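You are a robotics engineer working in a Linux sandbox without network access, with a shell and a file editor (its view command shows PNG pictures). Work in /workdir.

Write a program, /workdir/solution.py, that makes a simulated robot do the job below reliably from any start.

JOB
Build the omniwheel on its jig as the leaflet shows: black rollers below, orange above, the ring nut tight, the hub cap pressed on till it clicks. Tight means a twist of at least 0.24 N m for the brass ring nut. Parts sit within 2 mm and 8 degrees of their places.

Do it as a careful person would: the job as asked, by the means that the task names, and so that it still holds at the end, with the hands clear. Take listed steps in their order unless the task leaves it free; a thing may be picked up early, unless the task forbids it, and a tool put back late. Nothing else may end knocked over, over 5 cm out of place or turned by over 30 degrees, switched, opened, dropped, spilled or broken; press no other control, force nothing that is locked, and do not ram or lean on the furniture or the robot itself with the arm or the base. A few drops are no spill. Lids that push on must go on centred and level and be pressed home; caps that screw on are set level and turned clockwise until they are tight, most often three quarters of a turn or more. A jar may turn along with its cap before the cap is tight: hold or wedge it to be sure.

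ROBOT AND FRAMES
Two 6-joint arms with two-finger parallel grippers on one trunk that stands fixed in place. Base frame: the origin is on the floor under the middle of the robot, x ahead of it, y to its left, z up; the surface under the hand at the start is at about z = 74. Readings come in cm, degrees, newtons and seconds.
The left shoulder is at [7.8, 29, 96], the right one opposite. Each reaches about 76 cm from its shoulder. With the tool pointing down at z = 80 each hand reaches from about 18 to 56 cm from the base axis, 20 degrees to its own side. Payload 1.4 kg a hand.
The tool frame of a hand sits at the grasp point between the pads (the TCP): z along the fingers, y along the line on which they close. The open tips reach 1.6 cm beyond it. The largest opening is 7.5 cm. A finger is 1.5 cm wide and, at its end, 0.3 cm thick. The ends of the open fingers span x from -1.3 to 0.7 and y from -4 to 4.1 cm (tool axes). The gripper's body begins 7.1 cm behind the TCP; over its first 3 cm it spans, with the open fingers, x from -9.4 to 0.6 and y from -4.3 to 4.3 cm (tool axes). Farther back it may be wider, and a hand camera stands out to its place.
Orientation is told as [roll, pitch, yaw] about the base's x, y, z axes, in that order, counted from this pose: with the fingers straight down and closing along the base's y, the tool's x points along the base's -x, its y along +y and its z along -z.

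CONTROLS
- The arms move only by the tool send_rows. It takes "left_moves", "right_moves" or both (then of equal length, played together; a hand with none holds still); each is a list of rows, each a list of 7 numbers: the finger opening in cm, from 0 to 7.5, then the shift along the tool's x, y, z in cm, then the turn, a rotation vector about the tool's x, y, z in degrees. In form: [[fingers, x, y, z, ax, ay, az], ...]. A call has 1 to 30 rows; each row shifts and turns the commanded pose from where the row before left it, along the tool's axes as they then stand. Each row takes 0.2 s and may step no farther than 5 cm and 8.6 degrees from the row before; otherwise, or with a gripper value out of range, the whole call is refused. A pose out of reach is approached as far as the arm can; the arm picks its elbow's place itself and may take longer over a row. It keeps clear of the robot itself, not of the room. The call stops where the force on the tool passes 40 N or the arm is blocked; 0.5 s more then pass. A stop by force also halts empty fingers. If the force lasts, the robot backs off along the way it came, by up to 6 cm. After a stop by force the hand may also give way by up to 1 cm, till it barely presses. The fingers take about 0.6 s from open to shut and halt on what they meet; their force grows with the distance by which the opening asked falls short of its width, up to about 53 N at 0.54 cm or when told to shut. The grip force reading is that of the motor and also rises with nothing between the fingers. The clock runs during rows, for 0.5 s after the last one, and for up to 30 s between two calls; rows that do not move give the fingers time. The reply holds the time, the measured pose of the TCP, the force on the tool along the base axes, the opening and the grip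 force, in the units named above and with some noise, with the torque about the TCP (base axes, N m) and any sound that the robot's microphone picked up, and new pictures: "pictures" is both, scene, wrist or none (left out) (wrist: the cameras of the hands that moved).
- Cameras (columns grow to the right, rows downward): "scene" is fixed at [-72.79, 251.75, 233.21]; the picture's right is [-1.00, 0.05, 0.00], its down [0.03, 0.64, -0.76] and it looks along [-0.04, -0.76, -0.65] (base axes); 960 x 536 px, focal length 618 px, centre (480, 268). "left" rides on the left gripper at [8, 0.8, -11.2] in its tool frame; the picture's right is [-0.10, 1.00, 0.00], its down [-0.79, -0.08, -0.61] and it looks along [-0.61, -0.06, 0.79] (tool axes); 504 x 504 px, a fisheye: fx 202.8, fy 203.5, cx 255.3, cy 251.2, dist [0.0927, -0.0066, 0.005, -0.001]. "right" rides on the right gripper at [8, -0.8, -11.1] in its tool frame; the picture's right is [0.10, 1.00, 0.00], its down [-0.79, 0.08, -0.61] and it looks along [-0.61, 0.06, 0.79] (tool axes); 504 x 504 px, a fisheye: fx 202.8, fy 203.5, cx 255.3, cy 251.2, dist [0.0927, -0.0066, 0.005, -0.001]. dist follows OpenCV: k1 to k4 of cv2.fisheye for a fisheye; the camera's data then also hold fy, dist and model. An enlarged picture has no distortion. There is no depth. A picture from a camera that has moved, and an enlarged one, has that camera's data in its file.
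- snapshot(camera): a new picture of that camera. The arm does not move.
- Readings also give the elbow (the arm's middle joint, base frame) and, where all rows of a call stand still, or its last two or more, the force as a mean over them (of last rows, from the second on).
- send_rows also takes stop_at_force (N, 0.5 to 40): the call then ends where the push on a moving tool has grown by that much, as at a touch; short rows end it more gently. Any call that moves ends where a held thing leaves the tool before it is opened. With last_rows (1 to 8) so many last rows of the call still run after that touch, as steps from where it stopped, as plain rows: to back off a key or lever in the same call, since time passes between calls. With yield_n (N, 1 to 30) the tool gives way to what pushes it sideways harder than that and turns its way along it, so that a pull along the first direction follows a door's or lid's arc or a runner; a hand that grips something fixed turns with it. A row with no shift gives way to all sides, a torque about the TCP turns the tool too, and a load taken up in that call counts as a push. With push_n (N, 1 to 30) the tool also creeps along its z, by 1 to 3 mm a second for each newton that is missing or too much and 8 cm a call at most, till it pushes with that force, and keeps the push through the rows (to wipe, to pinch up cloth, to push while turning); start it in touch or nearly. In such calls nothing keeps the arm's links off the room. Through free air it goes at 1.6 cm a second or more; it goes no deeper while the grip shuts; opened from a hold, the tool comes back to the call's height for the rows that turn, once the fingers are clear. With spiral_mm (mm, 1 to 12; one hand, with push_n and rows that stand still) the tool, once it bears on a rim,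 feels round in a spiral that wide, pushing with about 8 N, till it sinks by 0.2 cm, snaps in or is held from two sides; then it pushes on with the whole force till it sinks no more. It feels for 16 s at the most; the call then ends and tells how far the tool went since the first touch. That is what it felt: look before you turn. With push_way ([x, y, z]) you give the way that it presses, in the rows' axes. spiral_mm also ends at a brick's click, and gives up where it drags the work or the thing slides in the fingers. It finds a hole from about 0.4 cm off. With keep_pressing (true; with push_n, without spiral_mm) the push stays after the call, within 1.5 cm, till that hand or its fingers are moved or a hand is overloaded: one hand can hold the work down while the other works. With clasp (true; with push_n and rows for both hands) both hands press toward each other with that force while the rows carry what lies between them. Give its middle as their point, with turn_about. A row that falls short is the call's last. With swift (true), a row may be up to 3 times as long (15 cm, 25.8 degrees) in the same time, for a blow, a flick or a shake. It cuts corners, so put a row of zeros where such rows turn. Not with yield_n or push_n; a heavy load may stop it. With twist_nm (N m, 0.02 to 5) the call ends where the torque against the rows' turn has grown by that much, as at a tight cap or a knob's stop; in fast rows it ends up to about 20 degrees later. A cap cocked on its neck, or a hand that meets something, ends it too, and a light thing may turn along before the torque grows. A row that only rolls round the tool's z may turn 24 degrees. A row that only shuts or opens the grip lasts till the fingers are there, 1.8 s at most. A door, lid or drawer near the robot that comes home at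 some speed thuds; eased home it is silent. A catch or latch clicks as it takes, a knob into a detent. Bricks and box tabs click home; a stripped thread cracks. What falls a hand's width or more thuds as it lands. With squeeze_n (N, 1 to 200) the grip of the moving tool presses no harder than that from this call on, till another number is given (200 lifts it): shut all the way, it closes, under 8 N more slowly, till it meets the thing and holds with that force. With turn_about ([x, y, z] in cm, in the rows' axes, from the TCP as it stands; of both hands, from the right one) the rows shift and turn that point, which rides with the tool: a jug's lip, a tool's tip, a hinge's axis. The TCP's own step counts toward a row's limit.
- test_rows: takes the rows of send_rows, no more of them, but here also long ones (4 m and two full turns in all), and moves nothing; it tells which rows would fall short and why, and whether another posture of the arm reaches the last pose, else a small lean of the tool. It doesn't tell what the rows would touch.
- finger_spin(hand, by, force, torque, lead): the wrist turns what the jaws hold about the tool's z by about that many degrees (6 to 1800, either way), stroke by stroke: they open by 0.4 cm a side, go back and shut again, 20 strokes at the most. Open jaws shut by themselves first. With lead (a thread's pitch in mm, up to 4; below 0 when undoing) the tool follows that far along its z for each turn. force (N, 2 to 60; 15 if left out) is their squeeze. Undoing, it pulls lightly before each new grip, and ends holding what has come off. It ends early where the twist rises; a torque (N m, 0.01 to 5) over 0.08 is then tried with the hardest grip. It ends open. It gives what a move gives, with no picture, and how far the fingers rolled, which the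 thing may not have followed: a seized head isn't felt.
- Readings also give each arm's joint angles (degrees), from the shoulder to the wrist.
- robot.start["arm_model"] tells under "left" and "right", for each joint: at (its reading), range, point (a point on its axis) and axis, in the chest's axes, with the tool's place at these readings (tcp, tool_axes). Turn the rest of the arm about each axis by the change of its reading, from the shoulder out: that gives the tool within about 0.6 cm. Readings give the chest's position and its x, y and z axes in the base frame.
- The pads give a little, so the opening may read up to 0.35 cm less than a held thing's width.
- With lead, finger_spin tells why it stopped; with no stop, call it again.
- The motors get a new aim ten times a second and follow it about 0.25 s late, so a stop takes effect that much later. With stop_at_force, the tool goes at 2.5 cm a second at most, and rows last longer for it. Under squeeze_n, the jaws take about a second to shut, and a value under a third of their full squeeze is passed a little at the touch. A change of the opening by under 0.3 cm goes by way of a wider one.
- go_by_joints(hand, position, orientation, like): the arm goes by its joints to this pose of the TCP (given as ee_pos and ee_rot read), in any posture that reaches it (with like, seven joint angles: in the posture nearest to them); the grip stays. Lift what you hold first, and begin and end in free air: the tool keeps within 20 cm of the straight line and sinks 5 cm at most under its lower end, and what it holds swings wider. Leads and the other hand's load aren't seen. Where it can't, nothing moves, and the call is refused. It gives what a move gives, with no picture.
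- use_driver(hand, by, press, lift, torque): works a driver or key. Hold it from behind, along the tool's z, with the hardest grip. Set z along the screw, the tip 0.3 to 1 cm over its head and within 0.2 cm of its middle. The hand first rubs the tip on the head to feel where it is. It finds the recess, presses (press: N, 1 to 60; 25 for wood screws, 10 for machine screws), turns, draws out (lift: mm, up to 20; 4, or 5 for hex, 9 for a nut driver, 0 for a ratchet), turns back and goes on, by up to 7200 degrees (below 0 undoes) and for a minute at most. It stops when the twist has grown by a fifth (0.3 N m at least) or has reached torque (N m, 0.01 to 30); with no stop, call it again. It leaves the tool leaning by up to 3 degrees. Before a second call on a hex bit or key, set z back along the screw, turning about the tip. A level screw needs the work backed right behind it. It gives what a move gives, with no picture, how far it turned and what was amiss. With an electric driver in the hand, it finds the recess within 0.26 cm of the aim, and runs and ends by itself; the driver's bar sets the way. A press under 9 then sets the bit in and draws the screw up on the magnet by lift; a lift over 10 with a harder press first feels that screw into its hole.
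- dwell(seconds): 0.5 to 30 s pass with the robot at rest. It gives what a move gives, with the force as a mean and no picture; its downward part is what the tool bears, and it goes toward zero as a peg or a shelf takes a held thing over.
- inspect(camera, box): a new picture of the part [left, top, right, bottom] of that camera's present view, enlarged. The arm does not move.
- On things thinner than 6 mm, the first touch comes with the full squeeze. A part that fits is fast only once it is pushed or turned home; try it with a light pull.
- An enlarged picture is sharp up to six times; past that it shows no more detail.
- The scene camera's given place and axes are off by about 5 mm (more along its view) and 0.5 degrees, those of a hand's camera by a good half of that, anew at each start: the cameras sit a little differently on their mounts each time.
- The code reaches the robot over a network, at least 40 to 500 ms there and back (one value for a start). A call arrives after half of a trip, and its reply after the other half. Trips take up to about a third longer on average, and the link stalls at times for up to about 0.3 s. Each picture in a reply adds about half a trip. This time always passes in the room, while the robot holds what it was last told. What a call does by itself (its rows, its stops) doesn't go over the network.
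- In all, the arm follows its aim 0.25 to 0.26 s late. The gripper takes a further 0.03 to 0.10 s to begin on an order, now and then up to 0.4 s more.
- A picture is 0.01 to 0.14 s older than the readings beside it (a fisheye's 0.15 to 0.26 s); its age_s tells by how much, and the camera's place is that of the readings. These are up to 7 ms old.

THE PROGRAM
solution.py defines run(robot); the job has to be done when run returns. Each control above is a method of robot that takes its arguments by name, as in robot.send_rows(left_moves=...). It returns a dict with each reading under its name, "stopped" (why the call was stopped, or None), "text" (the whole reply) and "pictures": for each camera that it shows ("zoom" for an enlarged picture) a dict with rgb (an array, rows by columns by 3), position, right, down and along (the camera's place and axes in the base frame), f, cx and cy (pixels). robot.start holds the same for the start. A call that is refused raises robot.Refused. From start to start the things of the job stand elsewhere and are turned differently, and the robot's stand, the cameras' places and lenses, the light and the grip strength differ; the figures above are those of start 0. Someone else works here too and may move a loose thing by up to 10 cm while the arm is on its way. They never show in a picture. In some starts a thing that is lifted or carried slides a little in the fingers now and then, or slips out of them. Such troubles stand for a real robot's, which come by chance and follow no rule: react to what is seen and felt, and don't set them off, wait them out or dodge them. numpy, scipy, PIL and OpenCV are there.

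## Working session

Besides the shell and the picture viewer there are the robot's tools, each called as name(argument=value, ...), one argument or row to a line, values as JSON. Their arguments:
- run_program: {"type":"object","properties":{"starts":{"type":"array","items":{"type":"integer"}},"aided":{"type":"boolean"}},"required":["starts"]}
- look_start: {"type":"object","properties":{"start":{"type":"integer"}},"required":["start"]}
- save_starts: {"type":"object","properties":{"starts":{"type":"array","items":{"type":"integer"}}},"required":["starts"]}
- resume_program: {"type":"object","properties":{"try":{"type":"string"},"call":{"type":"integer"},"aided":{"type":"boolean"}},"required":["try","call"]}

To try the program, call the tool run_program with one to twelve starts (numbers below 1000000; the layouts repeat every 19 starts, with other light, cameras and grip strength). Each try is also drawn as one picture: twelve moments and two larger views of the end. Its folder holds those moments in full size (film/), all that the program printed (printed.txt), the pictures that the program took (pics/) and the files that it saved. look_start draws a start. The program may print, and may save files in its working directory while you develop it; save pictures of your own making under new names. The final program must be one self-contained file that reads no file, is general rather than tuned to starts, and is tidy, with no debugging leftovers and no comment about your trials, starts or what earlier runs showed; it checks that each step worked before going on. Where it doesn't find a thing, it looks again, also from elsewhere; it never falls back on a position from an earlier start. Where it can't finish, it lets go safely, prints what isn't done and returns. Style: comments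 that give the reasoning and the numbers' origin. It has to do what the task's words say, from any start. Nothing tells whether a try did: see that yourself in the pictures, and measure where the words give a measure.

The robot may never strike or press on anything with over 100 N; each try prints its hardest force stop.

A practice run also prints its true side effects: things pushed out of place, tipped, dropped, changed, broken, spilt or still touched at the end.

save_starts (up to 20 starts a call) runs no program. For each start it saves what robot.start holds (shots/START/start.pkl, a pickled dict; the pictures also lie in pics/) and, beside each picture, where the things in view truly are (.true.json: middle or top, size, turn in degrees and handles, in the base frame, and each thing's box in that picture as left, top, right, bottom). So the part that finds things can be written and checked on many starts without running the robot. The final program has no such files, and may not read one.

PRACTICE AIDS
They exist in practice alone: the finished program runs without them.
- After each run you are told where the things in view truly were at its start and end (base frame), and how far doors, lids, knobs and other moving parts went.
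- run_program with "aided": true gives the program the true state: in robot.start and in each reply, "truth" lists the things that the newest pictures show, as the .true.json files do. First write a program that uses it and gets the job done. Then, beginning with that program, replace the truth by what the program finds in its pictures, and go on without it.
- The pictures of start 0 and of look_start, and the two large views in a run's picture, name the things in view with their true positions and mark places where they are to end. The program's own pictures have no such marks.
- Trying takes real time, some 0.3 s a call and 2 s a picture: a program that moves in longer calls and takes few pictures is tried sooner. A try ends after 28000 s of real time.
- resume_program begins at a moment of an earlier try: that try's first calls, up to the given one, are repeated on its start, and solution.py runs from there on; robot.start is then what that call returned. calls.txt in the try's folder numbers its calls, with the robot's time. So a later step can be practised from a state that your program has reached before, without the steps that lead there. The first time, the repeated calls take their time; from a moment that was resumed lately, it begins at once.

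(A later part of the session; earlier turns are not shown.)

```bash
cd /workdir && cat src/g_cell.py
```

```text
# ---------------------------------------------------------------- the work cell: getting about and finding things

def tool_turn(heading, pitch, lean=0.0, spin=0.0):
    """The tool pointing down, then tipped forward by pitch along the heading and sideways by lean."""
    return rz(heading) @ ry(-pitch) @ rx(lean) @ rz(spin) @ DOWN


def heading_to(arm, point):
    return np.degrees(np.arctan2(point[1] - arm.base[1], point[0] - arm.base[0]))


def with_camera_at(arm, eye, turn):
    return shift(*eye) @ turn @ shift(*-arm.mount[:3, 3])


def looking_at(arm, point, distance, pitch, lean=0.0):
    """A tool pose whose camera has the point at this distance, in the part of its view clear of the fingers."""
    turn = tool_turn(heading_to(arm, point), pitch, lean)
    return with_camera_at(arm, point - distance * (turn @ ry(-10))[:3, 2], turn)


def screened(eyes, point, bodies):
    """How much of a small thing at this point the bodies hide from each eye."""
    rim = point + np.c_[polar(1, range(0, 360, 60)), np.zeros(6)]
    sight = rim + unit(eyes[..., None, None, :] - rim) * np.arange(1.5, 14, 0.5)[:, None, None]
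    return (clearance(sight, bodies) < 0.1).any(-2).mean(-1)


def raised(pose, height):
    return shift(z=height) @ pose


def most_like(poses, pose):
    """That one of the poses which is turned most nearly like this one."""
    return poses[np.argmax((poses[:, :3, :3] * pose[:3, :3]).sum((1, 2)))]


def placed(poses, points):
    """The points as each of the poses carries them."""
    return points @ np.swapaxes(poses[..., :3, :3], -1, -2) + poses[..., None, :3, 3]


def grid_cells(points):
    cells = np.round((points[..., :2] - GRID[0, 0, :2]) / GRID_STEP).astype(int)
    return tuple(np.moveaxis(np.clip(cells, 0, np.array(GRID.shape[:2]) - 1), -1, 0))


def widened(heights, margin):
    size = 2 * round(margin / GRID_STEP) + 1
    return cv2.dilate(heights, cv2.getStructuringElement(cv2.MORPH_ELLIPSE, (size, size)))


# Camera x, y, z, pitch and heading from which the left hand sees its half of the table from all sides; the right one mirrors them.
SURVEY = [(34, 14, 104, 22, -25), (27, 12, 102, 5, -35), (30, 34, 104, 8, 10), (46, 36, 98, 36, 8), (44, 16, 98, 38, -18)]
HEADROOM = 1.2          # more than the moving arm sags below its path
GOOD_SUPPORT = 0.42     # a picture bears out 0.5 to 0.8 of a right fit's edges, and about 0.3 by chance
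# Standard deviations of a pose, along and about x, y, z. The untrained arm's cover the told errors of the readings;
# the trained arm's are what its error model leaves over.
UNTRAINED_ARM = np.array([2, 2, 2, 5, 5, 10])
TRAINED_ARM = np.array([0.15, 0.15, 0.12, 0.4, 0.4, 0.4])
ON_THE_TABLE = np.array([1, 1, 0.12, 0.5, 0.5, 10])
ON_SOMETHING = np.array([1, 1, 0.8, 10, 10, 10])


def coloured(arm, views, kind, pose, others):
    """The share of this kind's colour where the pictures would show it at this pose."""
    pixels = np.concatenate([colour_masks(view, arm.mat)[kind.colour][own_pixels(view, kind.shape, pose, others)] for view in views])
    return pixels.sum() / max(pixels.size, 30)


class Thing:
    def __init__(self, kind, fit):
        self.kind, self.pose, self.covariance = kind, fit.pose, fit.covariance
        self.seat = None        # the number of its seat, once it is fitted
        self.setbacks, self.tried_grips, self.laid_ready, self.doubted = 0, [], False, False

    @property
    def body(self):
        return self.kind.shape, self.pose

    @property
    def middle(self):
        return apply(self.pose, self.kind.shape.middle)

    @property
    def look(self):
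        ups = (self.pose @ self.kind.turns)[:, 2, :3]
        return max(self.kind.looks, key=lambda look: (ups @ look.poses[0, 2, :3]).max())

    @property
    def lean(self):
        """The turn by which it is off level."""
        ups = (self.pose @ self.kind.turns @ inv(self.look.poses[0]))[:, :3, 2]
        return np.degrees(np.cross([0, 0, 1], ups[ups[:, 2].argmax()]))

    @property
    def place(self):
        """The point on which it stands."""
        return self.middle - apply(rz(yaw_of(self.pose @ inv(self.look.poses[0]))) @ self.look.poses[0], self.kind.shape.middle)

    @property
    def table_height(self):
        """Far out, the arm finds the table up to 4 mm higher than it is."""
        return np.clip(self.place[2], TABLE_Z, TABLE_Z + 0.4)


class Cell:
    """The two arms and what is known of the table. One arm works at a time; the other waits at its side."""

    def __init__(self, robot):
        self.arms = [Arm(robot, "left"), Arm(robot, "right")]
        self.working = None
        self.things = []
        self.held, self.in_hand, self.grip = None, None, None
        self.clutter = np.full(GRID.shape[:2], 10.0)    # heights of everything that has no model

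    @property
    def jig(self):
        return self.things[0]

    def every(self, kind):
        return [thing for thing in self.things if thing.kind is kind]

    def wheel(self):
        return [thing for thing in self.things if thing.seat is not None]

    def loose(self):
        return [thing for thing in self.things if thing.kind.grips and thing.seat is None]

    def bodies(self, *left_out):
        return [thing.body for thing in self.things if thing is not self.held and thing not in left_out]

    def nearer_arm(self, point):
        return min(self.arms, key=lambda arm: norm(point - arm.base) - 4 * (arm is self.working))

    # ---- getting about

    def roof(self, *left_out):
        """The height over the table above which the hand is free, with 1.5 cm to spare at the sides."""
        heights = self.clutter.copy()
        for shape, pose in self.bodies(*left_out):
            points = apply(pose, shape.edges[:, :3])
            np.maximum.at(heights, grid_cells(points), points[:, 2] - TABLE_Z)
        return widened(heights, 1.5)

    def lift_needed(self, arm, tools):
        skin = [finger_skin(arm.gap), finger_skin(max(arm.opening, arm.gap)), PALM_SKIN]
        if self.held:
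            skin.append(apply(self.in_hand, self.held.kind.shape.edges[::5, :3]))
        points = placed(np.asarray(tools), np.vstack(skin))
        return np.maximum((self.roof()[grid_cells(points)] + TABLE_Z + HEADROOM - points[..., 2]).max(-1), 0)

    def _route(self, arm, goal, descent, detour):
        """Straight up till the hand is free, across by the joints, and straight down."""
        start = arm.pose
        rise, fall = np.maximum(self.lift_needed(arm, [start, goal]), [0, descent]) + detour
        first, last = arm.joints_for(raised(start, rise)), arm.joints_for(raised(goal, fall))
        way = [arm.true_frames(joints)[-1] for joints in np.linspace(first, last, int(np.abs(last - first).max() / 2) + 2)]
        lifts = np.pad(self.lift_needed(arm, way), 1)
        lifts = np.minimum(np.maximum.accumulate(lifts)[2:], np.maximum.accumulate(lifts[::-1])[:1:-1])
        legs = [[arm.joints_for(raised(tool, lift)) for tool, lift in zip(way, lifts)] + [last]]
        if rise > 0:
            legs.insert(0, arm.line(start, raised(start, rise)))
        if fall > 0:
            legs.append(arm.line(raised(goal, fall), goal))
        return legs

    def check_held(self, arm):
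        """The pads give by 0.35 cm at most, so a gap well under that means that the part is gone."""
        if self.held and arm.gap < self.grip.width - 0.6:
            raise Slipped()

    def move(self, arm, goal, descent=0.0):
        """Where something unseen stops the arm, it tries again higher up."""
        for detour in (0, 4, 8):
            reply = arm.follow(*self._route(arm, goal, descent, detour), stride=2.2 if self.held else 4)
            self.check_held(arm)
            if not reply["stopped"]:
                if arm.adrift:
                    arm.anchor()
                return
        raise Unfinished("the %s arm's way is blocked" % arm.name)

    def park(self, arm):
        """Beside its own shoulder, the hand is clear of the work and of the other arm."""
        self.move(arm, shift(22, 42 * arm.side, 98) @ tool_turn(35 * arm.side, 10))

    def travel(self, arm, goal, descent=0.0):
        """Makes this arm the working one and takes it to the goal, the last cm of descent straight down."""
        if arm is not self.working:
            self.park(self.arms[arm is self.arms[0]])
            self.working = arm
            arm.anchor()
        self.move(arm, goal, descent)

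    # ---- looking

    def viewpoint(self, arm, point, distance, lean=None, screens=()):
        """A pose within reach and clear of everything, from which the point is seen near, from well above and past the screens."""
        choices = np.array(list(product(distance + np.arange(0, 25, 3), range(-30, 66, 5), (0, -25, 25) if lean is None else [lean])))
        tools = np.array([looking_at(arm, point, *choice) for choice in choices])
        cramped = np.maximum(5 - arm.room(arm.joints_for(tools)).min(1), 0) + self.lift_needed(arm, tools)
        costs = np.abs(choices - [0, 15, 0]) @ [1, 0.3, 0.2] + 20 * cramped + 40 * screened((tools @ arm.mount)[:, :3, 3], point, screens)
        tool = tools[np.argmin(costs)]
        return raised(tool, self.lift_needed(arm, tool))

    def look(self, arm, point, radius, within, lean=None, screens=()):
        """An enlarged picture of this ball. The hand moves only if it has to, or if a lean is asked for."""
        if lean is not None or not arm.sees(point, radius, within) or screened(arm.camera.pose[:3, 3], point, screens) > 0.2:
            self.travel(arm, self.viewpoint(arm, point, min(0.8 * within, 28), lean, screens))
        return arm.zoom((point, radius))

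    def fit_look(self, view, shape, look, place, others):
        fit = best_fit(view, shape, shift(*place) @ look.poses, ON_SOMETHING, 2.2, others)
        # One picture tells little of the distance; it is exact once the thing is known to lie on the table.
        level = rz(yaw_of(fit.pose @ inv(look.poses[0]))) @ look.poses[0]
        middle = apply(level, shape.middle)
        there = view.on_plane(view.pixels(apply(fit.pose, shape.middle)), TABLE_Z + middle[2])
        level = shift(*(there - middle)) @ level
        if clearance(apply(level, shape.edges[:, :3]), others).min() > -0.1:
            on_table = fit_pose(view, shape, level, ON_THE_TABLE, others)
            if on_table.support > 0.8 * fit.support:
                return on_table
        return fit

    def measure(self, view, kind, place, others):
        """The best fit of a thing of this kind, however it lies, within about 2 cm of the place."""
        fits = {look: self.fit_look(view, kind.shape, look, place, others) for look in kind.looks}
        return fits[max(fits, key=lambda look: fits[look].support - look.rarity)]

    def refine(self, arm, view, thing):
        """Brings the thing's pose up to date from a new picture. False if it is no longer there."""
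        kind, others = thing.kind, self.bodies(thing)
        fit = fit_pose(view, kind.shape, thing.pose, thing.covariance + np.diag(TRAINED_ARM ** 2), others, 0.3)
        if fit.support < GOOD_SUPPORT + 0.1:
            fresh = self.measure(view, kind, thing.place, others)
            if fresh.support > fit.support + 0.03:
                fit = fresh
        # The few edges of a small part may fit by chance, so its colour has to show too.
        there = fit.support > GOOD_SUPPORT - 0.04 and (kind.shape.radius > 3 or coloured(arm, [view], kind, fit.pose, others) > 0.35)
        if there:
            thing.pose, thing.covariance = fit.pose, fit.covariance
        return there

    # ---- the jig as the arms' common landmark

    def find_jig(self, arm, glance):
        """The first sight of the jig. Its pose, set level on the table, defines the frame in which both arms work."""
        look = FIXED_JIG.looks[0]
        for place in likely_places([glance], FIXED_JIG.colour, look)[:3]:
            view = arm.zoom((place + [0, 0, 1], 10))
            eye = view.pose[:3, 3]
            poses = np.concatenate([shift(*(eye + (place - eye) * stretch)) @ look.poses for stretch in (1, 0.93, 1.07)])
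            fit = best_of(fit_pose(view, JIG, start, UNTRAINED_ARM, reach=0.45) for start in slide_search(view, JIG, poses, 3))
            if fit.support > GOOD_SUPPORT:
                if not self.things:
                    level = shift(*fit.pose[:2, 3], TABLE_Z) @ rz(wrapped(yaw_of(fit.pose), 180))
                    self.things.append(Thing(FIXED_JIG, Fit(level, np.zeros((6, 6)))))
                known = self.jig.pose
                arm.learn(fit.pose @ rz(180 * (fit.pose[:3, 0] @ known[:3, 0] < 0)), known)
                return

    def sight_jig(self, arm):
        """Each sight of the jig from another posture tells more of the arm's errors."""
        jig = self.jig
        if arm.sees(jig.middle, 5, 55, clear=0.6):
            view = arm.zoom((jig.middle, 9))
            fit = best_fit(view, JIG, jig.pose[None], 0.3 * UNTRAINED_ARM, 1.5, self.bodies(jig))
            if fit.support > GOOD_SUPPORT:
                arm.learn(fit.pose, jig.pose)

    # ---- finding the parts

    def glance_round(self, arm):
        """Wide pictures of this arm's half of the table. Their poses are corrected at the end by all that the arm has learnt."""
        taken = []
        for x, y, z, pitch, heading in SURVEY:
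            self.travel(arm, with_camera_at(arm, (x, arm.side * y, z), tool_turn(arm.side * heading, pitch)))
            glance = arm.glance()
            taken.append((glance, arm.joints, arm.play))
            if arm.sightings:
                self.sight_jig(arm)
            else:
                self.find_jig(arm, glance)
        if not arm.sightings:
            raise Unfinished("the %s hand's camera can't find the jig" % arm.name)
        if len(arm.sightings) <= len(SURVEY):
            for lean in (-25, 25):
                self.travel(arm, self.viewpoint(arm, self.jig.middle, 22, lean))
                self.sight_jig(arm)
        for glance, joints, play in taken:
            glance.view.move(arm.true_frames(joints, play)[-1] @ arm.mount @ inv(glance.view.pose))
        return [glance for glance, _, _ in taken]

    def leads(self, glances, kind, spare):
        """The likeliest looks and places of the missing things of this kind: on the table, or on the wheel."""
        faces = [apply(part.pose, part.kind.shape.edges[:, :3])[:, 2].max() for part in self.wheel() if part.kind.shape in (GREY, WHITE)]
        leads = []
        for look in [look for look in kind.looks if look.spots]:
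            # A fallen part's patch of colour is less telling, so there all that is known is left out.
            known = self.bodies() if look.rarity else [thing.body for thing in self.every(kind)]
            places = list(likely_places(glances, kind.colour, look, look.floors, known=known)[:kind.count - len(self.every(kind)) + spare])
            if faces:
                floors = max(faces) - TABLE_Z + np.arange(0, 4.5 if kind.count == 1 else 0.5, 0.85)
                over_wheel = norm(GRID - self.jig.pose[:3, 3]) < DISC_RADIUS
                places += list(likely_places(glances, kind.colour, look, floors, over_wheel, known)[:1])
            leads += [(look, place) for place in places]
        return leads

    def mistaken(self, view, kind, place, others):
        """Under a colour cast, only their shapes tell the two pale discs apart. The grey one's is the white one's
        upper layer and fits both; the white one's fits the grey disc worse by 0.15 or more."""
        if kind not in (GREY_DISC, WHITE_DISC):
            return False
        grey, white = (self.measure(view, disc, place, others).support for disc in (GREY_DISC, WHITE_DISC))
        return (kind is WHITE_DISC) != (white > grey - 0.06)

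    def follow_up(self, kind, look, place):
        """Notes the thing if an enlarged picture shows it near this place. In doubt, the hand goes closer for another."""
        arm, others = self.arms[int(place[1] < 0)], self.bodies()
        for within, lean in ((42, None), (22, 15)):
            view = self.look(arm, place + apply(look.poses[0], kind.shape.middle), kind.shape.radius + 2, within, lean, others)
            fit = self.measure(view, kind, place, others)
            colour = coloured(arm, [view], kind, fit.pose, others)
            if colour < 0.25 or any(norm(fit.pose[:3, 3] - thing.pose[:3, 3]) < 1.4 for thing in self.every(kind)):
                return
            if fit.support < GOOD_SUPPORT - 0.12 or (fit.support > GOOD_SUPPORT + 0.06 and colour > 0.5):
                break
        if fit.support > GOOD_SUPPORT and colour > 0.42 and not self.mistaken(view, kind, place, others):
            self.things.append(Thing(kind, fit))

    def identify(self, glances, kinds, spare=4):
        """Takes a closer look at the likeliest places for the things that are still missing."""
        leads = {kind: self.leads(glances, kind, spare) for kind in kinds if len(self.every(kind)) < kind.count}
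        while any(leads.values()):
            batch = []
            for kind in leads:
                known = self.every(kind)
                fresh = [(look, place) for look, place in leads[kind] if all(norm((place - thing.middle)[:2]) > 1.4 for thing in known)]
                missing = kind.count - len(known)
                batch += [(kind, *lead) for lead in fresh[:missing]]
                leads[kind] = fresh[missing:] if missing else []
            side = self.working.side
            for lead in sorted(batch, key=lambda lead: lead[2][1] * side < 0):
                self.follow_up(*lead)

    def carve_clutter(self, glances):
        """A place is free where any picture shows the mat, or a known thing, through it."""
        free = np.zeros((len(LEVELS), *GRID.shape[:2]), bool)
        for glance in glances:
            known = (glance.masks["green"] | outlines_of(glance.view, self.bodies())) & glance.sight
            free |= [from_above(glance.view, [known], level)[0] > 0.9 for level in LEVELS]
        free[:, GRID_X < 24] = True     # the mat ends there, in front of the robot
        # Each picture's error shaves a little off, about 1 cm in all.
        self.clutter = widened(np.r_[0, LEVELS[1:], 15][np.cumprod(~free, axis=0).sum(0)], 1.0)

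    def survey(self):
        """Looks over the whole table with both hands' cameras for the things not yet found."""
        glances = []
        for arm in sorted(self.arms, key=lambda arm: arm is not self.working):
            # The dark fingers show well against the mat; if something else lies behind them, the hand moves on.
            for x in (21, 27, 33) if arm.mount is arm.told_mount else ():
                arm.opening = WIDEST
                self.travel(arm, shift(x, 22 * arm.side, 88) @ tool_turn(0, -22))
                if arm.find_mount():
                    break
            glances += self.glance_round(arm)
        self.identify(glances, SEARCH_ORDER)
        self.carve_clutter(glances)
        # A dark part on the jig is easily missed, and the wheel would bury it.
        if any(len(self.every(kind)) < kind.count for kind in LEAFLET):
            self.search_near(SEARCH_ORDER, self.jig.middle)

    def search_near(self, kinds, point):
        """Looks round this point for the missing things of these kinds."""
        arm, glances = self.nearer_arm(point), []
        for lean in (-20, 20):
            self.travel(arm, self.viewpoint(arm, point, 27, lean, self.bodies()))
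            glances.append(arm.glance())
        self.identify(glances, kinds, spare=2)
```

```bash
cd /workdir && ls runs/040_start146/pics | grep png | awk -F_ '$1>=335 && $1<=400' | tr '\n' ' '; cat mont.py
```

```text
339_zoom.png 341_zoom.png 348_zoom.png 350_zoom.png 361_left.png 363_left.png 364_zoom.png 366_zoom.png 371_zoom.png 375_zoom.png 379_zoom.png 384_zoom.png 386_zoom.png 387_zoom.png 389_left.png 391_left.png 392_zoom.png 394_zoom.png 396_left.png 398_left.png 399_zoom.png import sys
from PIL import Image, ImageDraw
def mont(files,out,cols=3,rot=False,scale=1.0,label=True):
    ims=[Image.open(f).convert('RGB') if isinstance(f,str) else Image.fromarray(f) for f in files]
    if rot: ims=[i.rotate(180) for i in ims]
    if scale!=1: ims=[i.resize((int(i.width*scale),int(i.height*scale)),Image.LANCZOS) for i in ims]
    w=max(i.width for i in ims); h=max(i.height for i in ims)
    rows=(len(ims)+cols-1)//cols
    M=Image.new('RGB',(w*min(cols,len(ims)),h*rows))
    for k,i in enumerate(ims):
        M.paste(i,((k%cols)*w,(k//cols)*h))
        if label: ImageDraw.Draw(M).text(((k%cols)*w+3,(k//cols)*h+3),files[k].split('/')[-1] if isinstance(files[k],str) else str(k),fill=(255,255,0))
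    M.save(out)
if __name__=='__main__':
    a=sys.argv[1:]; out=a[0]; cols=int(a[1]); rot='r' in a[2]; sc=float(a[2].replace('r','') or 1)
    mont(a[3:],out,cols,rot,sc)
```

```bash
cd /workdir && P=runs/040_start146/pics; python mont.py m.jpg 4 0.8 $P/361_left.png $P/364_zoom.png $P/366_zoom.png $P/371_zoom.png $P/375_zoom.png $P/379_zoom.png $P/384_zoom.png $P/386_zoom.png
```

```text
(no output)
```

View /workdir/m.jpg

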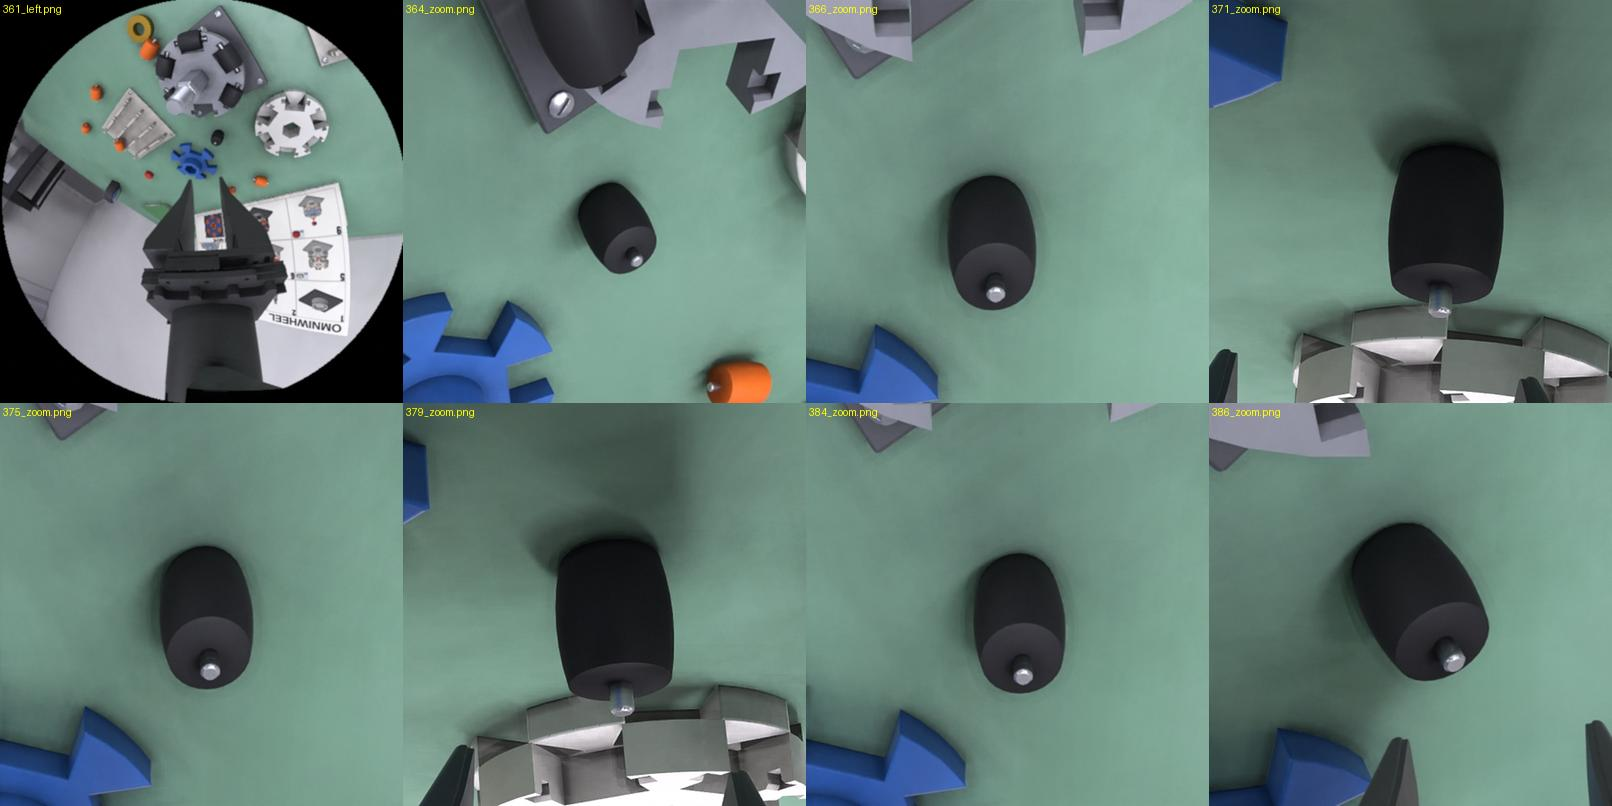

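```bash
cd /workdir && cat src/c_parts.py src/c_zkinds.py
```

```text
# ---------------------------------------------------------------- the parts, measured in close-up pictures

# A part's frame lies in the middle of its underside, with z along the wheel's axis.
DISC_RADIUS, POCKET_FLOOR, POCKET_HALF = 4.8, 2.855, 1.2
AXLE_RADIUS, SLOT_HALF, SLOT_END, SLOT_DEPTH = 4.0, 0.3, 1.68, 0.46
BORE, PIN_RADIUS = 2.25, 0.18


def star(slots, turned=0):
    """A disc's outline: six pockets, the first along x, with or without the slots for the pins."""
    wall = [(POCKET_FLOOR, POCKET_HALF)]
    if slots:
        inner, outer = AXLE_RADIUS - SLOT_HALF, AXLE_RADIUS + SLOT_HALF
        wall += [(inner, POCKET_HALF), (inner, SLOT_END), (outer, SLOT_END), (outer, POCKET_HALF)]
    wall = np.array(wall)
    corner = np.degrees(np.arcsin(POCKET_HALF / DISC_RADIUS))
    next_wall = (wall[::-1] * [1, -1]) @ rz(60)[:2, :2].T
    sixth = np.r_[wall, polar(DISC_RADIUS, np.linspace(corner, 60 - corner, 9)), next_wall]
    return [np.vstack([sixth @ rz(turned + 60 * k)[:2, :2].T for k in range(6)]), hexagon(BORE)]


def slotted_layer(bottom, top, turned=0):
    return Prism(star(False, turned), bottom, top - SLOT_DEPTH), Prism(star(True, turned), top - SLOT_DEPTH, top)


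JIG = Shape(Prism([rectangle(-5, 5, -5.5, 5.5)], 0, 0.8), Turned([(2.8, 0.8), (2.8, 2.4)]),
            Prism([circle(2.8), hexagon(3.8)], 2.4, 3.0, rz(30)))
JIG.edges = JIG.edges[(norm(JIG.edges[:, :2]) > 2.5) | (JIG.edges[:, 2] > 2.99)]    # of the socket, only the rim is crisp
GREY = Shape(*slotted_layer(0, 1.3))
WHITE = Shape(Prism(star(False), 0, 0.85), *slotted_layer(0.85, 2.15, 30))
BLUE = Shape(Prism(star(False, 30), 0, 0.9), Prism([circle(1.9), hexagon(BORE)], 0.9, 2.5))
HUB = Shape(Prism([hexagon(3.4)], 0, 0.62), Prism([hexagon(2.2)], 0.62, 5.5), Turned([(0.77, 5.5), (0.77, 8.18), (0.65, 8.32)]))
# A roller's frame lies in its centre, with x along its axis. The steel pins mirror their surroundings, so their ends aren't looked for.
BARREL = Turned([(1 - 0.115 * z ** 2, z) for z in np.linspace(-1.07, 1.07, 12)], frame=ry(90))
ROLLER = Shape(BARREL, unseen=[Turned([(PIN_RADIUS, -1.6), (PIN_RADIUS, 1.6)], frame=ry(90))])
NUT = Shape(Turned([(1.68, 0), (1.68, 0.9)], 0.835))
CAP = Shape(Turned([(1.2, 0), (1.2, 0.6)], 0.8), Turned([(1.2, 0.6), (1.2, 1.04), (1.06, 1.2)]))
# The two roller racks beside the jig are modelled because a roller may lie on or between their ribs.
RIBS = (-4.3, -1.5, 1.5, 4.3)
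RACK = Shape(Prism([rectangle(-5.55, 5.55, -7.15, 7.15)], 0, 0.4),
             Prism([rectangle(x - 0.2, x + 0.2, -6, 6) for x in RIBS], 0.4, 1.5),
             unseen=[Prism([rectangle(x - 0.2, x + 0.2, y - 0.55, y + 0.55) for x in RIBS for y in (-5, 0, 5)], 1.5, 1.85)])


# ---------------------------------------------------------------- how each kind of thing is found, held and fitted

# The outline of a finger's pad, as in FINGER_SOLID.
PAD_OUTLINE = along_path(np.array([[0.6, 0, -1], [0.6, 0, TIP], [-0.62, 0, TIP], [-2.85, 0, -1]]))[:, :3]


class Grip:
    """A way to hold a part: the tool's pose in the part's frame, and the width between the pads."""

    def __init__(self, tool, width, cost=0.0):
        self.tool, self.width, self.cost = tool, width, cost


def pitched_grips(point, yaws, depth, width, cost=0.0, pitches=(-30, -15, 0, 10, 20, 28, 35, 42, 48, 53)):
    """Grips with a level closing line and the fingertips sunk by depth below the point, evenly on both sides of it."""
    grips = []
    for pitch in pitches:
        turn = ry(-pitch) @ DOWN
        ahead, _, up = apply(turn, PAD_OUTLINE).T
        sunk = ahead[up < up.min() + depth]
        tool = shift(-(sunk.min() + sunk.max()) / 2, 0, -up.min() - depth) @ turn
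        grips += [Grip(shift(*point) @ rz(yaw) @ tool, width, cost) for yaw in yaws]
    return grips


def yaws(step, span=360):
    return np.array([rz(yaw) for yaw in np.arange(0, span, step)])


class Look:
    """One way a thing may lie. spots: (height, radius of its colour, radius at which that colour has ended);
    poses: the turns to try in a close picture; floors: the heights of what it may lie on;
    rarity: by how much this look has to fit better than the usual one to be believed."""

    def __init__(self, spots, poses, floors=(0,), rarity=0.0):
        self.spots, self.poses, self.floors, self.rarity = spots, poses, floors, rarity


class Kind:
    """turns: those that leave the part as it is. seats: its places in the frame of its holder, the part that takes it.
    mouth, entry: how far over its seat the close fit begins, and where it is clear of the work altogether.
    drops: the least and the greatest height over its seat at which it is let go. weight: in N."""

    def __init__(self, name, shape, colour, looks, count=1, turns=None, grips=(), holder=None, seats=(),
                 mouth=0.0, entry=0.0, drops=(0.0, 0.2), weight=0.1):
        self.name, self.shape, self.colour, self.looks, self.count = name, shape, colour, looks, count
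        self.turns, self.grips, self.holder, self.seats = turns, grips, holder, seats
        self.mouth, self.entry, self.drops, self.weight = mouth, entry, drops, weight


# The heights and widths in this section are those of the models above.
SHAFT_TOP, STUD_TOP, SOCKET_DEPTH = 5.7, 8.32, 0.55
THREAD = 0.85           # the nut slides down the stud to this height over its seat; the rest takes six turns
EASY_COST = 12          # a part that can't be picked and fitted for less is first laid ready in a better place
ONLY_TO_FETCH = 30      # the cost of a grip that is good for moving a part, but not for fitting it
FLOORS = (0, 0.8, 2)    # a small part may lie on the table, on the jig's plate or on a disc


def fallen_grips(pose, point, depth, width):
    """Grips for a part that lies the wrong way up. Taken at one steep pitch and set down at the opposite one, it makes a quarter turn."""
    grips = pitched_grips(point, [0, 180], depth, width, pitches=(0, 25, 38, 50))
    return [Grip(inv(pose) @ grip.tool, width, ONLY_TO_FETCH) for grip in grips]


def disc_kind(name, shape, colour, face, grips, tooth, height):
    """A disc whose seat is at this height on the hub. Pinching its nearest tooth reaches 4.6 cm farther."""
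    by_tooth = pitched_grips((*polar(4.6, [tooth])[0], face), [tooth + 180], min(face - 0.25, 1), 2.57, ONLY_TO_FETCH, (35, 42, 48))
    return Kind(name, shape, colour, [Look([(face, 4.5, 5.8)], yaws(6, 60))], 1, yaws(60), grips + by_tooth,
                WHEEL_HUB, [shift(z=height)], SHAFT_TOP - height, STUD_TOP - height, weight=0.6)


def roller_kind(colour, holder, face, turned):
    """A roller is held round its barrel or by the ends of its pins. The fingers can't enter the disc, so
    they take it by their very tips, which lets its barrel into the pocket before they open.
    Out of a tight corner it is fetched by one half of the barrel; out of a groove, by its top or askew by the pins."""
    by_pins = rz(90) @ DOWN @ shift(-0.2, 0, 0.35 - TIP)
    grips = pitched_grips((0, 0, 0), [0], 0.55, 2.0) + [Grip(by_pins, 3.2)]
    for point in ((-0.8, 0, 0), (0.8, 0, 0), (0, 0, 0.45)):
        grips += pitched_grips(point, [0], 0.55, 2.0, EASY_COST, (0, 20, 35, 48))
    grips += pitched_grips((0, 0, 0.8), [0], 0.55, 1.94, ONLY_TO_FETCH, (0, 20, 35, 48))
    grips += [Grip(rz(askew) @ by_pins @ shift(0.3), 3.2, EASY_COST) for askew in (-12, 0, 12)]
    # Beyond 60 degrees round the barrel, the lower finger would be in the table or the disc.
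    turns = np.array([rz(flip) @ rx(roll) for flip in (0, 180) for roll in range(-60, 61, 6)])
    seats = [turn @ rz(turned) @ shift(AXLE_RADIUS, 0, face - SLOT_DEPTH + PIN_RADIUS) @ rz(90) for turn in yaws(60)]
    lying = Look([(1.1, 0.8, 2.2)], shift(z=1) @ yaws(12, 180), FLOORS)
    leaning_on_a_pin = Look([], shift(z=1.38) @ yaws(20) @ ry(52), rarity=0.1)
    return Kind(colour + " roller", ROLLER, colour, [lying, leaning_on_a_pin], 6, turns, grips, holder, seats, 1.25, 1.25, (0.22, 1.0))


FIXED_JIG = Kind("jig", JIG, "dark", [Look([(0.9, 5, 7.5)], yaws(6, 180))])
FIXED_RACK = Kind("rack", RACK, "steel", [Look([(0.5, 5.5, 8.5)], yaws(4, 180))], 2)
HUB_TOPPLED = shift(3.5, 0, 1.77) @ ry(-97)
WHEEL_HUB = Kind("hub", HUB, "plain",
                 [Look([(7.6, 0.6, 2.2), (6.2, 0.6, 2.6), (0.5, 1.8, 3)], yaws(10, 60), FLOORS[:2]),
                  Look([(1.3, 4, 4.8), (1.3, 0.9, 4.8)], yaws(10) @ HUB_TOPPLED, rarity=0.05)], 1, yaws(60),
                 pitched_grips((0, 0, 5.5), [90], 1.8, 2.2) + fallen_grips(HUB_TOPPLED, (0, 0, 1.35), 0.9, 2.45)
                 + fallen_grips(HUB_TOPPLED @ rz(30), (0.5, 0, 1.4), 0.45, 2.2),
                 FIXED_JIG, [shift(z=3.0 - SOCKET_DEPTH) @ rz(30)], SOCKET_DEPTH, SOCKET_DEPTH, weight=0.8)
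GREY_DISC = disc_kind("grey disc", GREY, "grey", 1.3, pitched_grips((0, 0, 1.3), [90], 0.95, 2 * POCKET_FLOOR), 30, 0.7)
WHITE_DISC = disc_kind("white disc", WHITE, "white", 2.15, pitched_grips((0, 0, 2.15), [0], 0.95, 2 * POCKET_FLOOR), 0, 2.0)
BLUE_DISC = disc_kind("blue disc", BLUE, "blue", 0.9, pitched_grips((0, 0, 2.5), [90], 1.2, 3.5), 0, 4.18)
BLACK_ROLLER = roller_kind("black", GREY_DISC, 1.3, 0)
ORANGE_ROLLER = roller_kind("orange", WHITE_DISC, 2.15, 30)
NUT_ON_EDGE = shift(0.45, 0, 1.68) @ ry(-90)
RING_NUT = Kind("ring nut", NUT, "brass",
                [Look([(0.8, 1.6, 2.6)], yaws(360), FLOORS), Look([], yaws(15, 180) @ NUT_ON_EDGE, rarity=0.1)], 1, yaws(10),
                pitched_grips((0, 0, 0.9), [0], 0.68, 3.36) + fallen_grips(NUT_ON_EDGE, (-0.3, 0, 1.68), 0.6, 3.36),
                WHEEL_HUB, [shift(z=6.7)], 1.62, 1.62, (THREAD, THREAD), 0.4)
CAP_ON_EDGE, CAP_OVERTURNED = shift(0.6, 0, 1.2) @ ry(-90), shift(z=1.2) @ ry(180)
# The soft wrist can press the cap home only with the hand fairly upright, so steeper grips serve just to fetch it.
HUB_CAP = Kind("hub cap", CAP, "red",
               [Look([(1, 0.9, 2.2)], yaws(360), FLOORS), Look([], yaws(15) @ CAP_ON_EDGE, rarity=0.1),
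                Look([], yaws(360) @ CAP_OVERTURNED)], 1, yaws(10),
               pitched_grips((0, 0, 1.2), [0], 0.85, 2.4, pitches=(-15, 0, 10, 18, 25))
               + pitched_grips((0, 0, 1.2), [0], 0.85, 2.4, ONLY_TO_FETCH)
               + fallen_grips(CAP_ON_EDGE, (-0.4, 0, 1.2), 0.6, 2.4) + fallen_grips(CAP_OVERTURNED, (0, 0, 1.2), 0.7, 2.4),
               WHEEL_HUB, [shift(z=7.8)], 0.55, 0.55, (0.15, 0.15))     # it slides on to 0.3 cm over its seat, and is pressed from there
LEAFLET = [WHEEL_HUB, GREY_DISC, BLACK_ROLLER, WHITE_DISC, ORANGE_ROLLER, BLUE_DISC, RING_NUT, HUB_CAP]
# Large things are looked for first, since they hide and carry the small ones.
SEARCH_ORDER = [FIXED_RACK, WHITE_DISC, GREY_DISC, BLUE_DISC, WHEEL_HUB, RING_NUT, HUB_CAP, ORANGE_ROLLER, BLACK_ROLLER]
```

```bash
cd /workdir && cat src/c_zhand.py src/h_plan.py
```

```text
# ---------------------------------------------------------------- the hand, in its tool frame

DOWN = np.diag([-1.0, 1.0, -1.0, 1.0])      # the tool with roll, pitch and yaw at zero
TIP, WIDEST = 1.6, 7.5
# A finger with its pad at y = 0, fitted to the hand cameras' pictures: a wedge whose back slopes by 41 degrees.
FINGER_SOLID = Lofted([(-5.4, -6.52, 0.6, 0.32, 2.505), (-0.98, -2.85, 0.6, 0.069, 0.717), (TIP, -0.62, 0.6, 0, 0.277)])
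# The rest follows the told sizes of the gripper and the place of its camera, with a little to spare.
FINGER_ROOT = Lofted([(-8.0, -9.4, 0.7, 0.3, 2.9), (-6.2, -9.4, 0.7, 0.3, 2.9), (-5.4, -6.5, 0.6, 0.3, 2.5)])
FINGER = Shape(FINGER_SOLID, unseen=[FINGER_ROOT])
PALM = Shape(Lofted([(-11, -9.4, 0.9, -4.5, 4.5), (-6.9, -9.4, 0.9, -4.5, 4.5)]),      # the gripper's body
             Lofted([(-27, -7.8, -1.0, -3.4, 3.4), (-11, -7.8, -1.0, -3.4, 3.4)]))     # the wrist
CAMERA_BOX = Shape(Lofted([(-15, -1, 10.2, -2.6, 2.6), (-12, 5.5, 10.5, -2.6, 2.6), (-9.8, 8, 9.7, -2.6, 2.6)]))
# Points on the hand's surface, for measuring clearances; they lie closest at the fingertips, which come nearest to things.
FINGER_SKIN = np.r_[FINGER_SOLID.skin([TIP, 1.3, 0.9, 0.5, 0, -0.5, -1, -1.8, -2.7, -3.6, -4.5],
                                      [0.25, 0.3, 0.4, 0.5, 0.5, 0.6, 0.7, 0.9, 1, 1, 1]),
                    FINGER_ROOT.skin([-5.4, -6.2, -8], 1.2), [(-9.4, y, -4.85) for y in (0.3, 1.6, 2.9)]]
PALM_SKIN = np.r_[PALM.solids[0].skin([-6.9, -9, -11], 1.5), PALM.solids[1].skin(np.arange(-27, -11, 2.6), 2.3),
                  [(x, y, -6.9) for x in np.arange(-8, 0.5, 1.2) for y in (-1.2, 0, 1.2)],
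                  CAMERA_BOX.solids[0].skin([-15, -13.5, -12, -11, -9.8], 1.8)]
MIRROR = np.diag([1.0, -1.0, 1.0, 1.0])
OPEN_FINGERS = Shape(*[Lofted(FINGER_SOLID.sections, side @ shift(y=WIDEST / 2)) for side in (np.eye(4), MIRROR)])


def hand_bodies(tool, gap):
    """The parts of a hand that can stand in its own camera's view."""
    return [(FINGER, tool @ shift(y=gap / 2)), (FINGER, tool @ MIRROR @ shift(y=gap / 2)), (PALM, tool)]


def finger_skin(gap):
    one = FINGER_SKIN + [0, gap / 2, 0]
    return np.r_[one, one * [1, -1, 1]]


# ---------------------------------------------------------------- choosing the arm, the grip and the place

# Choices are ranked by cost: about 1 for a slight drawback, 4 for a margin that is only just enough.
HOVER = 2.6             # height from which the hand takes its last look before it grips
LET_GO = 0.6            # the fingers open by this much to let go in a narrow place
ANY_COST = 98
DROP_COST = 8           # for each cm that a part is left to fall


# tool: its pose. drop: how far over that pose the fingers must let go. seat, pose: the number and pose of the chosen seat.
Pick = namedtuple("Pick", "arm grip tool opening")
Place = namedtuple("Place", "tool drop seat pose")
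# Where a part may go: its poses there and their costs, the height from which it is lowered, and the range of drops.
Target = namedtuple("Target", "seats costs approach drops")


def posture_costs(arm, tools, approach):
    """Infinite out of reach. Postures near a joint's end, or with the wrist far round, are less exact."""
    joints = arm.joints_for(tools)
    room = np.minimum(arm.room(joints), arm.room(arm.joints_for(raised(tools, approach)))).min(-1)
    costs = (np.maximum(14 - room, 0) / 7) ** 2 + ((joints[..., 4] - 90) / 30) ** 2 + (joints[..., 5] / 75) ** 2
    return np.where(room > 0.5, costs, np.inf)


def crowding(gap, least, ample):
    """The cost of a clearance."""
    return np.inf if gap < least else 4 * (max(ample - gap, 0) / (ample - least)) ** 2


def palm_cost(cell, tool, bodies, table=TABLE_Z):
    """The cost of the hand's bulk at this pose. The clutter's heights are upper bounds, so they weigh heavily but don't forbid."""
    points = apply(tool, np.r_[PALM_SKIN, finger_skin(4)[::3]])
    overlap = (cell.clutter[grid_cells(points)] + TABLE_Z - points[:, 2]).max()
    palm = points[:len(PALM_SKIN)]
    return crowding(min(clearance(palm, bodies).min(), palm[:, 2].min() - table + 0.2), 0.4, 1.4) + 12 * np.sqrt(max(overlap, 0))


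def pick_cost(cell, thing, grip, tool):
    """What it costs to bring the open fingers down round the thing, and their opening for that."""
    others, table = cell.bodies(thing), thing.table_height
    cost = palm_cost(cell, tool, cell.bodies(), table)
    cost += crowding(clearance(apply(tool, finger_skin(grip.width)), others).min(), 0.04, 0.2)
    choices = [(np.inf, None)]
    for margin, penalty in ((1.5, 0), (1.0, 0.7), (0.6, 2)) if cost < np.inf else ():
        opening = min(grip.width + margin, WIDEST)
        points = apply(tool, finger_skin(opening)) + np.outer([0, 0.7, 1.5], [0, 0, 1])[:, None]
        penalty += crowding(clearance(points, [thing.body]).min(), 0.03, 0.3) + crowding(points[..., 2].min() - table, 0.05, 0.24)
        gap = clearance(points, others).min()       # the neighbours' places are known to about 2 mm
        choices.append((cost + penalty + crowding(gap, 0.04, 0.5) + 4 * crowding(gap, 0.04, 0.28), opening))
    return min(choices, key=lambda choice: choice[0])


def place_cost(cell, thing, grip, tool, drops, budget):
    """What it costs to let go at this tool pose, and how far above it the fingers have to stay to clear the work."""
    others = cell.bodies(thing)
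    points = apply(tool, np.r_[finger_skin(grip.width), finger_skin(grip.width + LET_GO)])
    drop = max(TABLE_Z + 0.15 - points[:, 2].min(), TABLE_Z + 0.35 - apply(tool, PALM_SKIN)[:, 2].min(), drops[0])
    while drop <= min(drops[1], drops[0] + budget / DROP_COST):
        gaps = clearance(points + [0, 0, drop], others)
        if gaps.min() > 0.08:
            return DROP_COST * (drop - drops[0]) + palm_cost(cell, raised(tool, drop), others), drop
        points, drop = points[gaps < 0.25], drop + 0.1 - gaps.min()
    return np.inf, None


def cheapest(rough_costs, further_cost, limit):
    """Goes through the candidates by their rough cost, and works out the rest only while they may still win."""
    best = (limit, None, None)
    for index in np.argsort(rough_costs):
        budget = best[0] - rough_costs[index]
        if budget <= 0:
            break
        cost, detail = further_cost(index, budget)
        if cost < budget:
            best = (rough_costs[index] + cost, index, detail)
    return best


def best_place(cell, arm, thing, grip, target, limit):
    """The cost and the way of setting the thing on the target with this grip; no way if all cost more than the limit."""
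    tools = np.asarray(target.seats)[:, None] @ thing.kind.turns @ grip.tool
    rough = (posture_costs(arm, tools, target.approach) + np.reshape(target.costs, (-1, 1))).ravel()
    tools = tools.reshape(-1, 4, 4)
    cost, index, drop = cheapest(rough, lambda index, budget: place_cost(cell, thing, grip, tools[index], target.drops, budget), limit)
    if index is None:
        return cost, None
    seat = index // len(thing.kind.turns)
    return cost, Place(tools[index], drop, seat, target.seats[seat])


def make_plan(cell, thing, target, limit):
    """The cheapest pick and place, under the limit, that bring the thing to the target in one grip; or None."""
    best = None
    for arm in sorted(cell.arms, key=lambda arm: norm(thing.middle - arm.base)):
        for grip in thing.kind.grips:
            tools = thing.pose @ thing.kind.turns @ grip.tool
            failures = sum((tried is grip) + (tried.width == grip.width) for tried in thing.tried_grips)
            rough = posture_costs(arm, tools, HOVER) + grip.cost + 1.5 * failures + (arm is not cell.working)
            picking, index, opening = cheapest(rough, lambda index, _: pick_cost(cell, thing, grip, tools[index]), limit)
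            if index is not None:
                placing, place = best_place(cell, arm, thing, grip, target, limit - picking)
                if place:
                    best, limit = (Pick(arm, grip, tools[index], opening), place), picking + placing
    return best


def in_the_way(cell, thing, target):
    """The loose part that keeps the hand from this thing, if there is one."""
    loose = [other for other in cell.loose() if other is not thing]
    bare = copy(cell)
    bare.things = [other for other in cell.things if other not in loose]
    plan = make_plan(bare, thing, target, ANY_COST)
    if plan and loose:
        points = apply(plan[0].tool, np.r_[PALM_SKIN, finger_skin(plan[0].opening)])
        nearest = min(loose, key=lambda other: clearance(points, [other.body]).min())
        if clearance(points, [nearest.body]).min() < 0.5:
            return nearest
    return None


def reach_over(cell, thing):
    """The arm and the tool's pose that lay the shut fingers on top of the thing, and how far beyond its middle they get.
    With the hand on its side the camera is clear of the table, so the fingers can lie almost flat."""
    tips = FINGER_SOLID.skin(np.arange(-2, TIP + 0.01, 0.2), 0.2)
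    tips = np.r_[tips, tips * [1, -1, 1]]
    for beyond in (2.0, 1.5, 1.1, 0.8, 0.5, 0.2):
        choices = []
        for arm, pitch, spin in product(cell.arms, range(45, 76, 3), (-90, 90)):
            heading = heading_to(arm, thing.middle)
            tool = shift(*thing.middle) @ rz(heading) @ shift(beyond) @ tool_turn(0, pitch, spin=spin) @ shift(z=-TIP)
            heights = np.arange(3, 0, -0.05)
            clear = clearance(apply(tool, tips) + np.outer(heights, [0, 0, 1])[:, None], [thing.body]).min(1) > 0
            tool = raised(tool, heights[np.argmin(clear)])
            cost = posture_costs(arm, tool[None], 1.5)[0] + palm_cost(cell, tool, cell.bodies(), thing.table_height)
            fingers = apply(tool, finger_skin(0))
            cost += crowding(min(clearance(fingers, cell.bodies(thing)).min(), fingers[:, 2].min() - thing.table_height + 0.2), 0.2, 0.8)
            choices.append((np.inf if clear.all() else cost, arm, tool))
        cost, arm, tool = min(choices, key=lambda choice: choice[0])
        if cost < 15:
            return arm, tool, beyond
    return None


def widest_stroke(cell, nut):
    """The arm, the grip and the first and last yaw of the longest clockwise stroke round the nut.
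    The more upright the hand, the less the twist pulls the wheel sideways."""
    choices, angles = [], np.arange(0, 121, 8)
    for arm, grip in product(cell.arms, pitched_grips((0, 0, 0.9), [0], 0.62, 3.36, pitches=range(0, 50, 6))):
        heading, ends = heading_to(arm, nut.middle), []
        for sense in (1, -1):
            tools = shift(*nut.pose[:3, 3]) @ np.array([rz(heading + sense * angle) for angle in angles]) @ grip.tool
            fine = arm.room(arm.joints_for(tools)).min(1) > 3
            fine &= [palm_cost(cell, raised(tool, -THREAD), cell.bodies(nut)) < 2 for tool in tools]
            ends.append(heading + sense * angles[np.cumprod(fine).sum() - 1] * fine[0])
        choices.append((ends[0] - ends[1] + tilt_of(grip.tool), arm, grip, *ends))
    return max(choices, key=lambda choice: choice[0] * (choice[3] > choice[4]))[1:]
```

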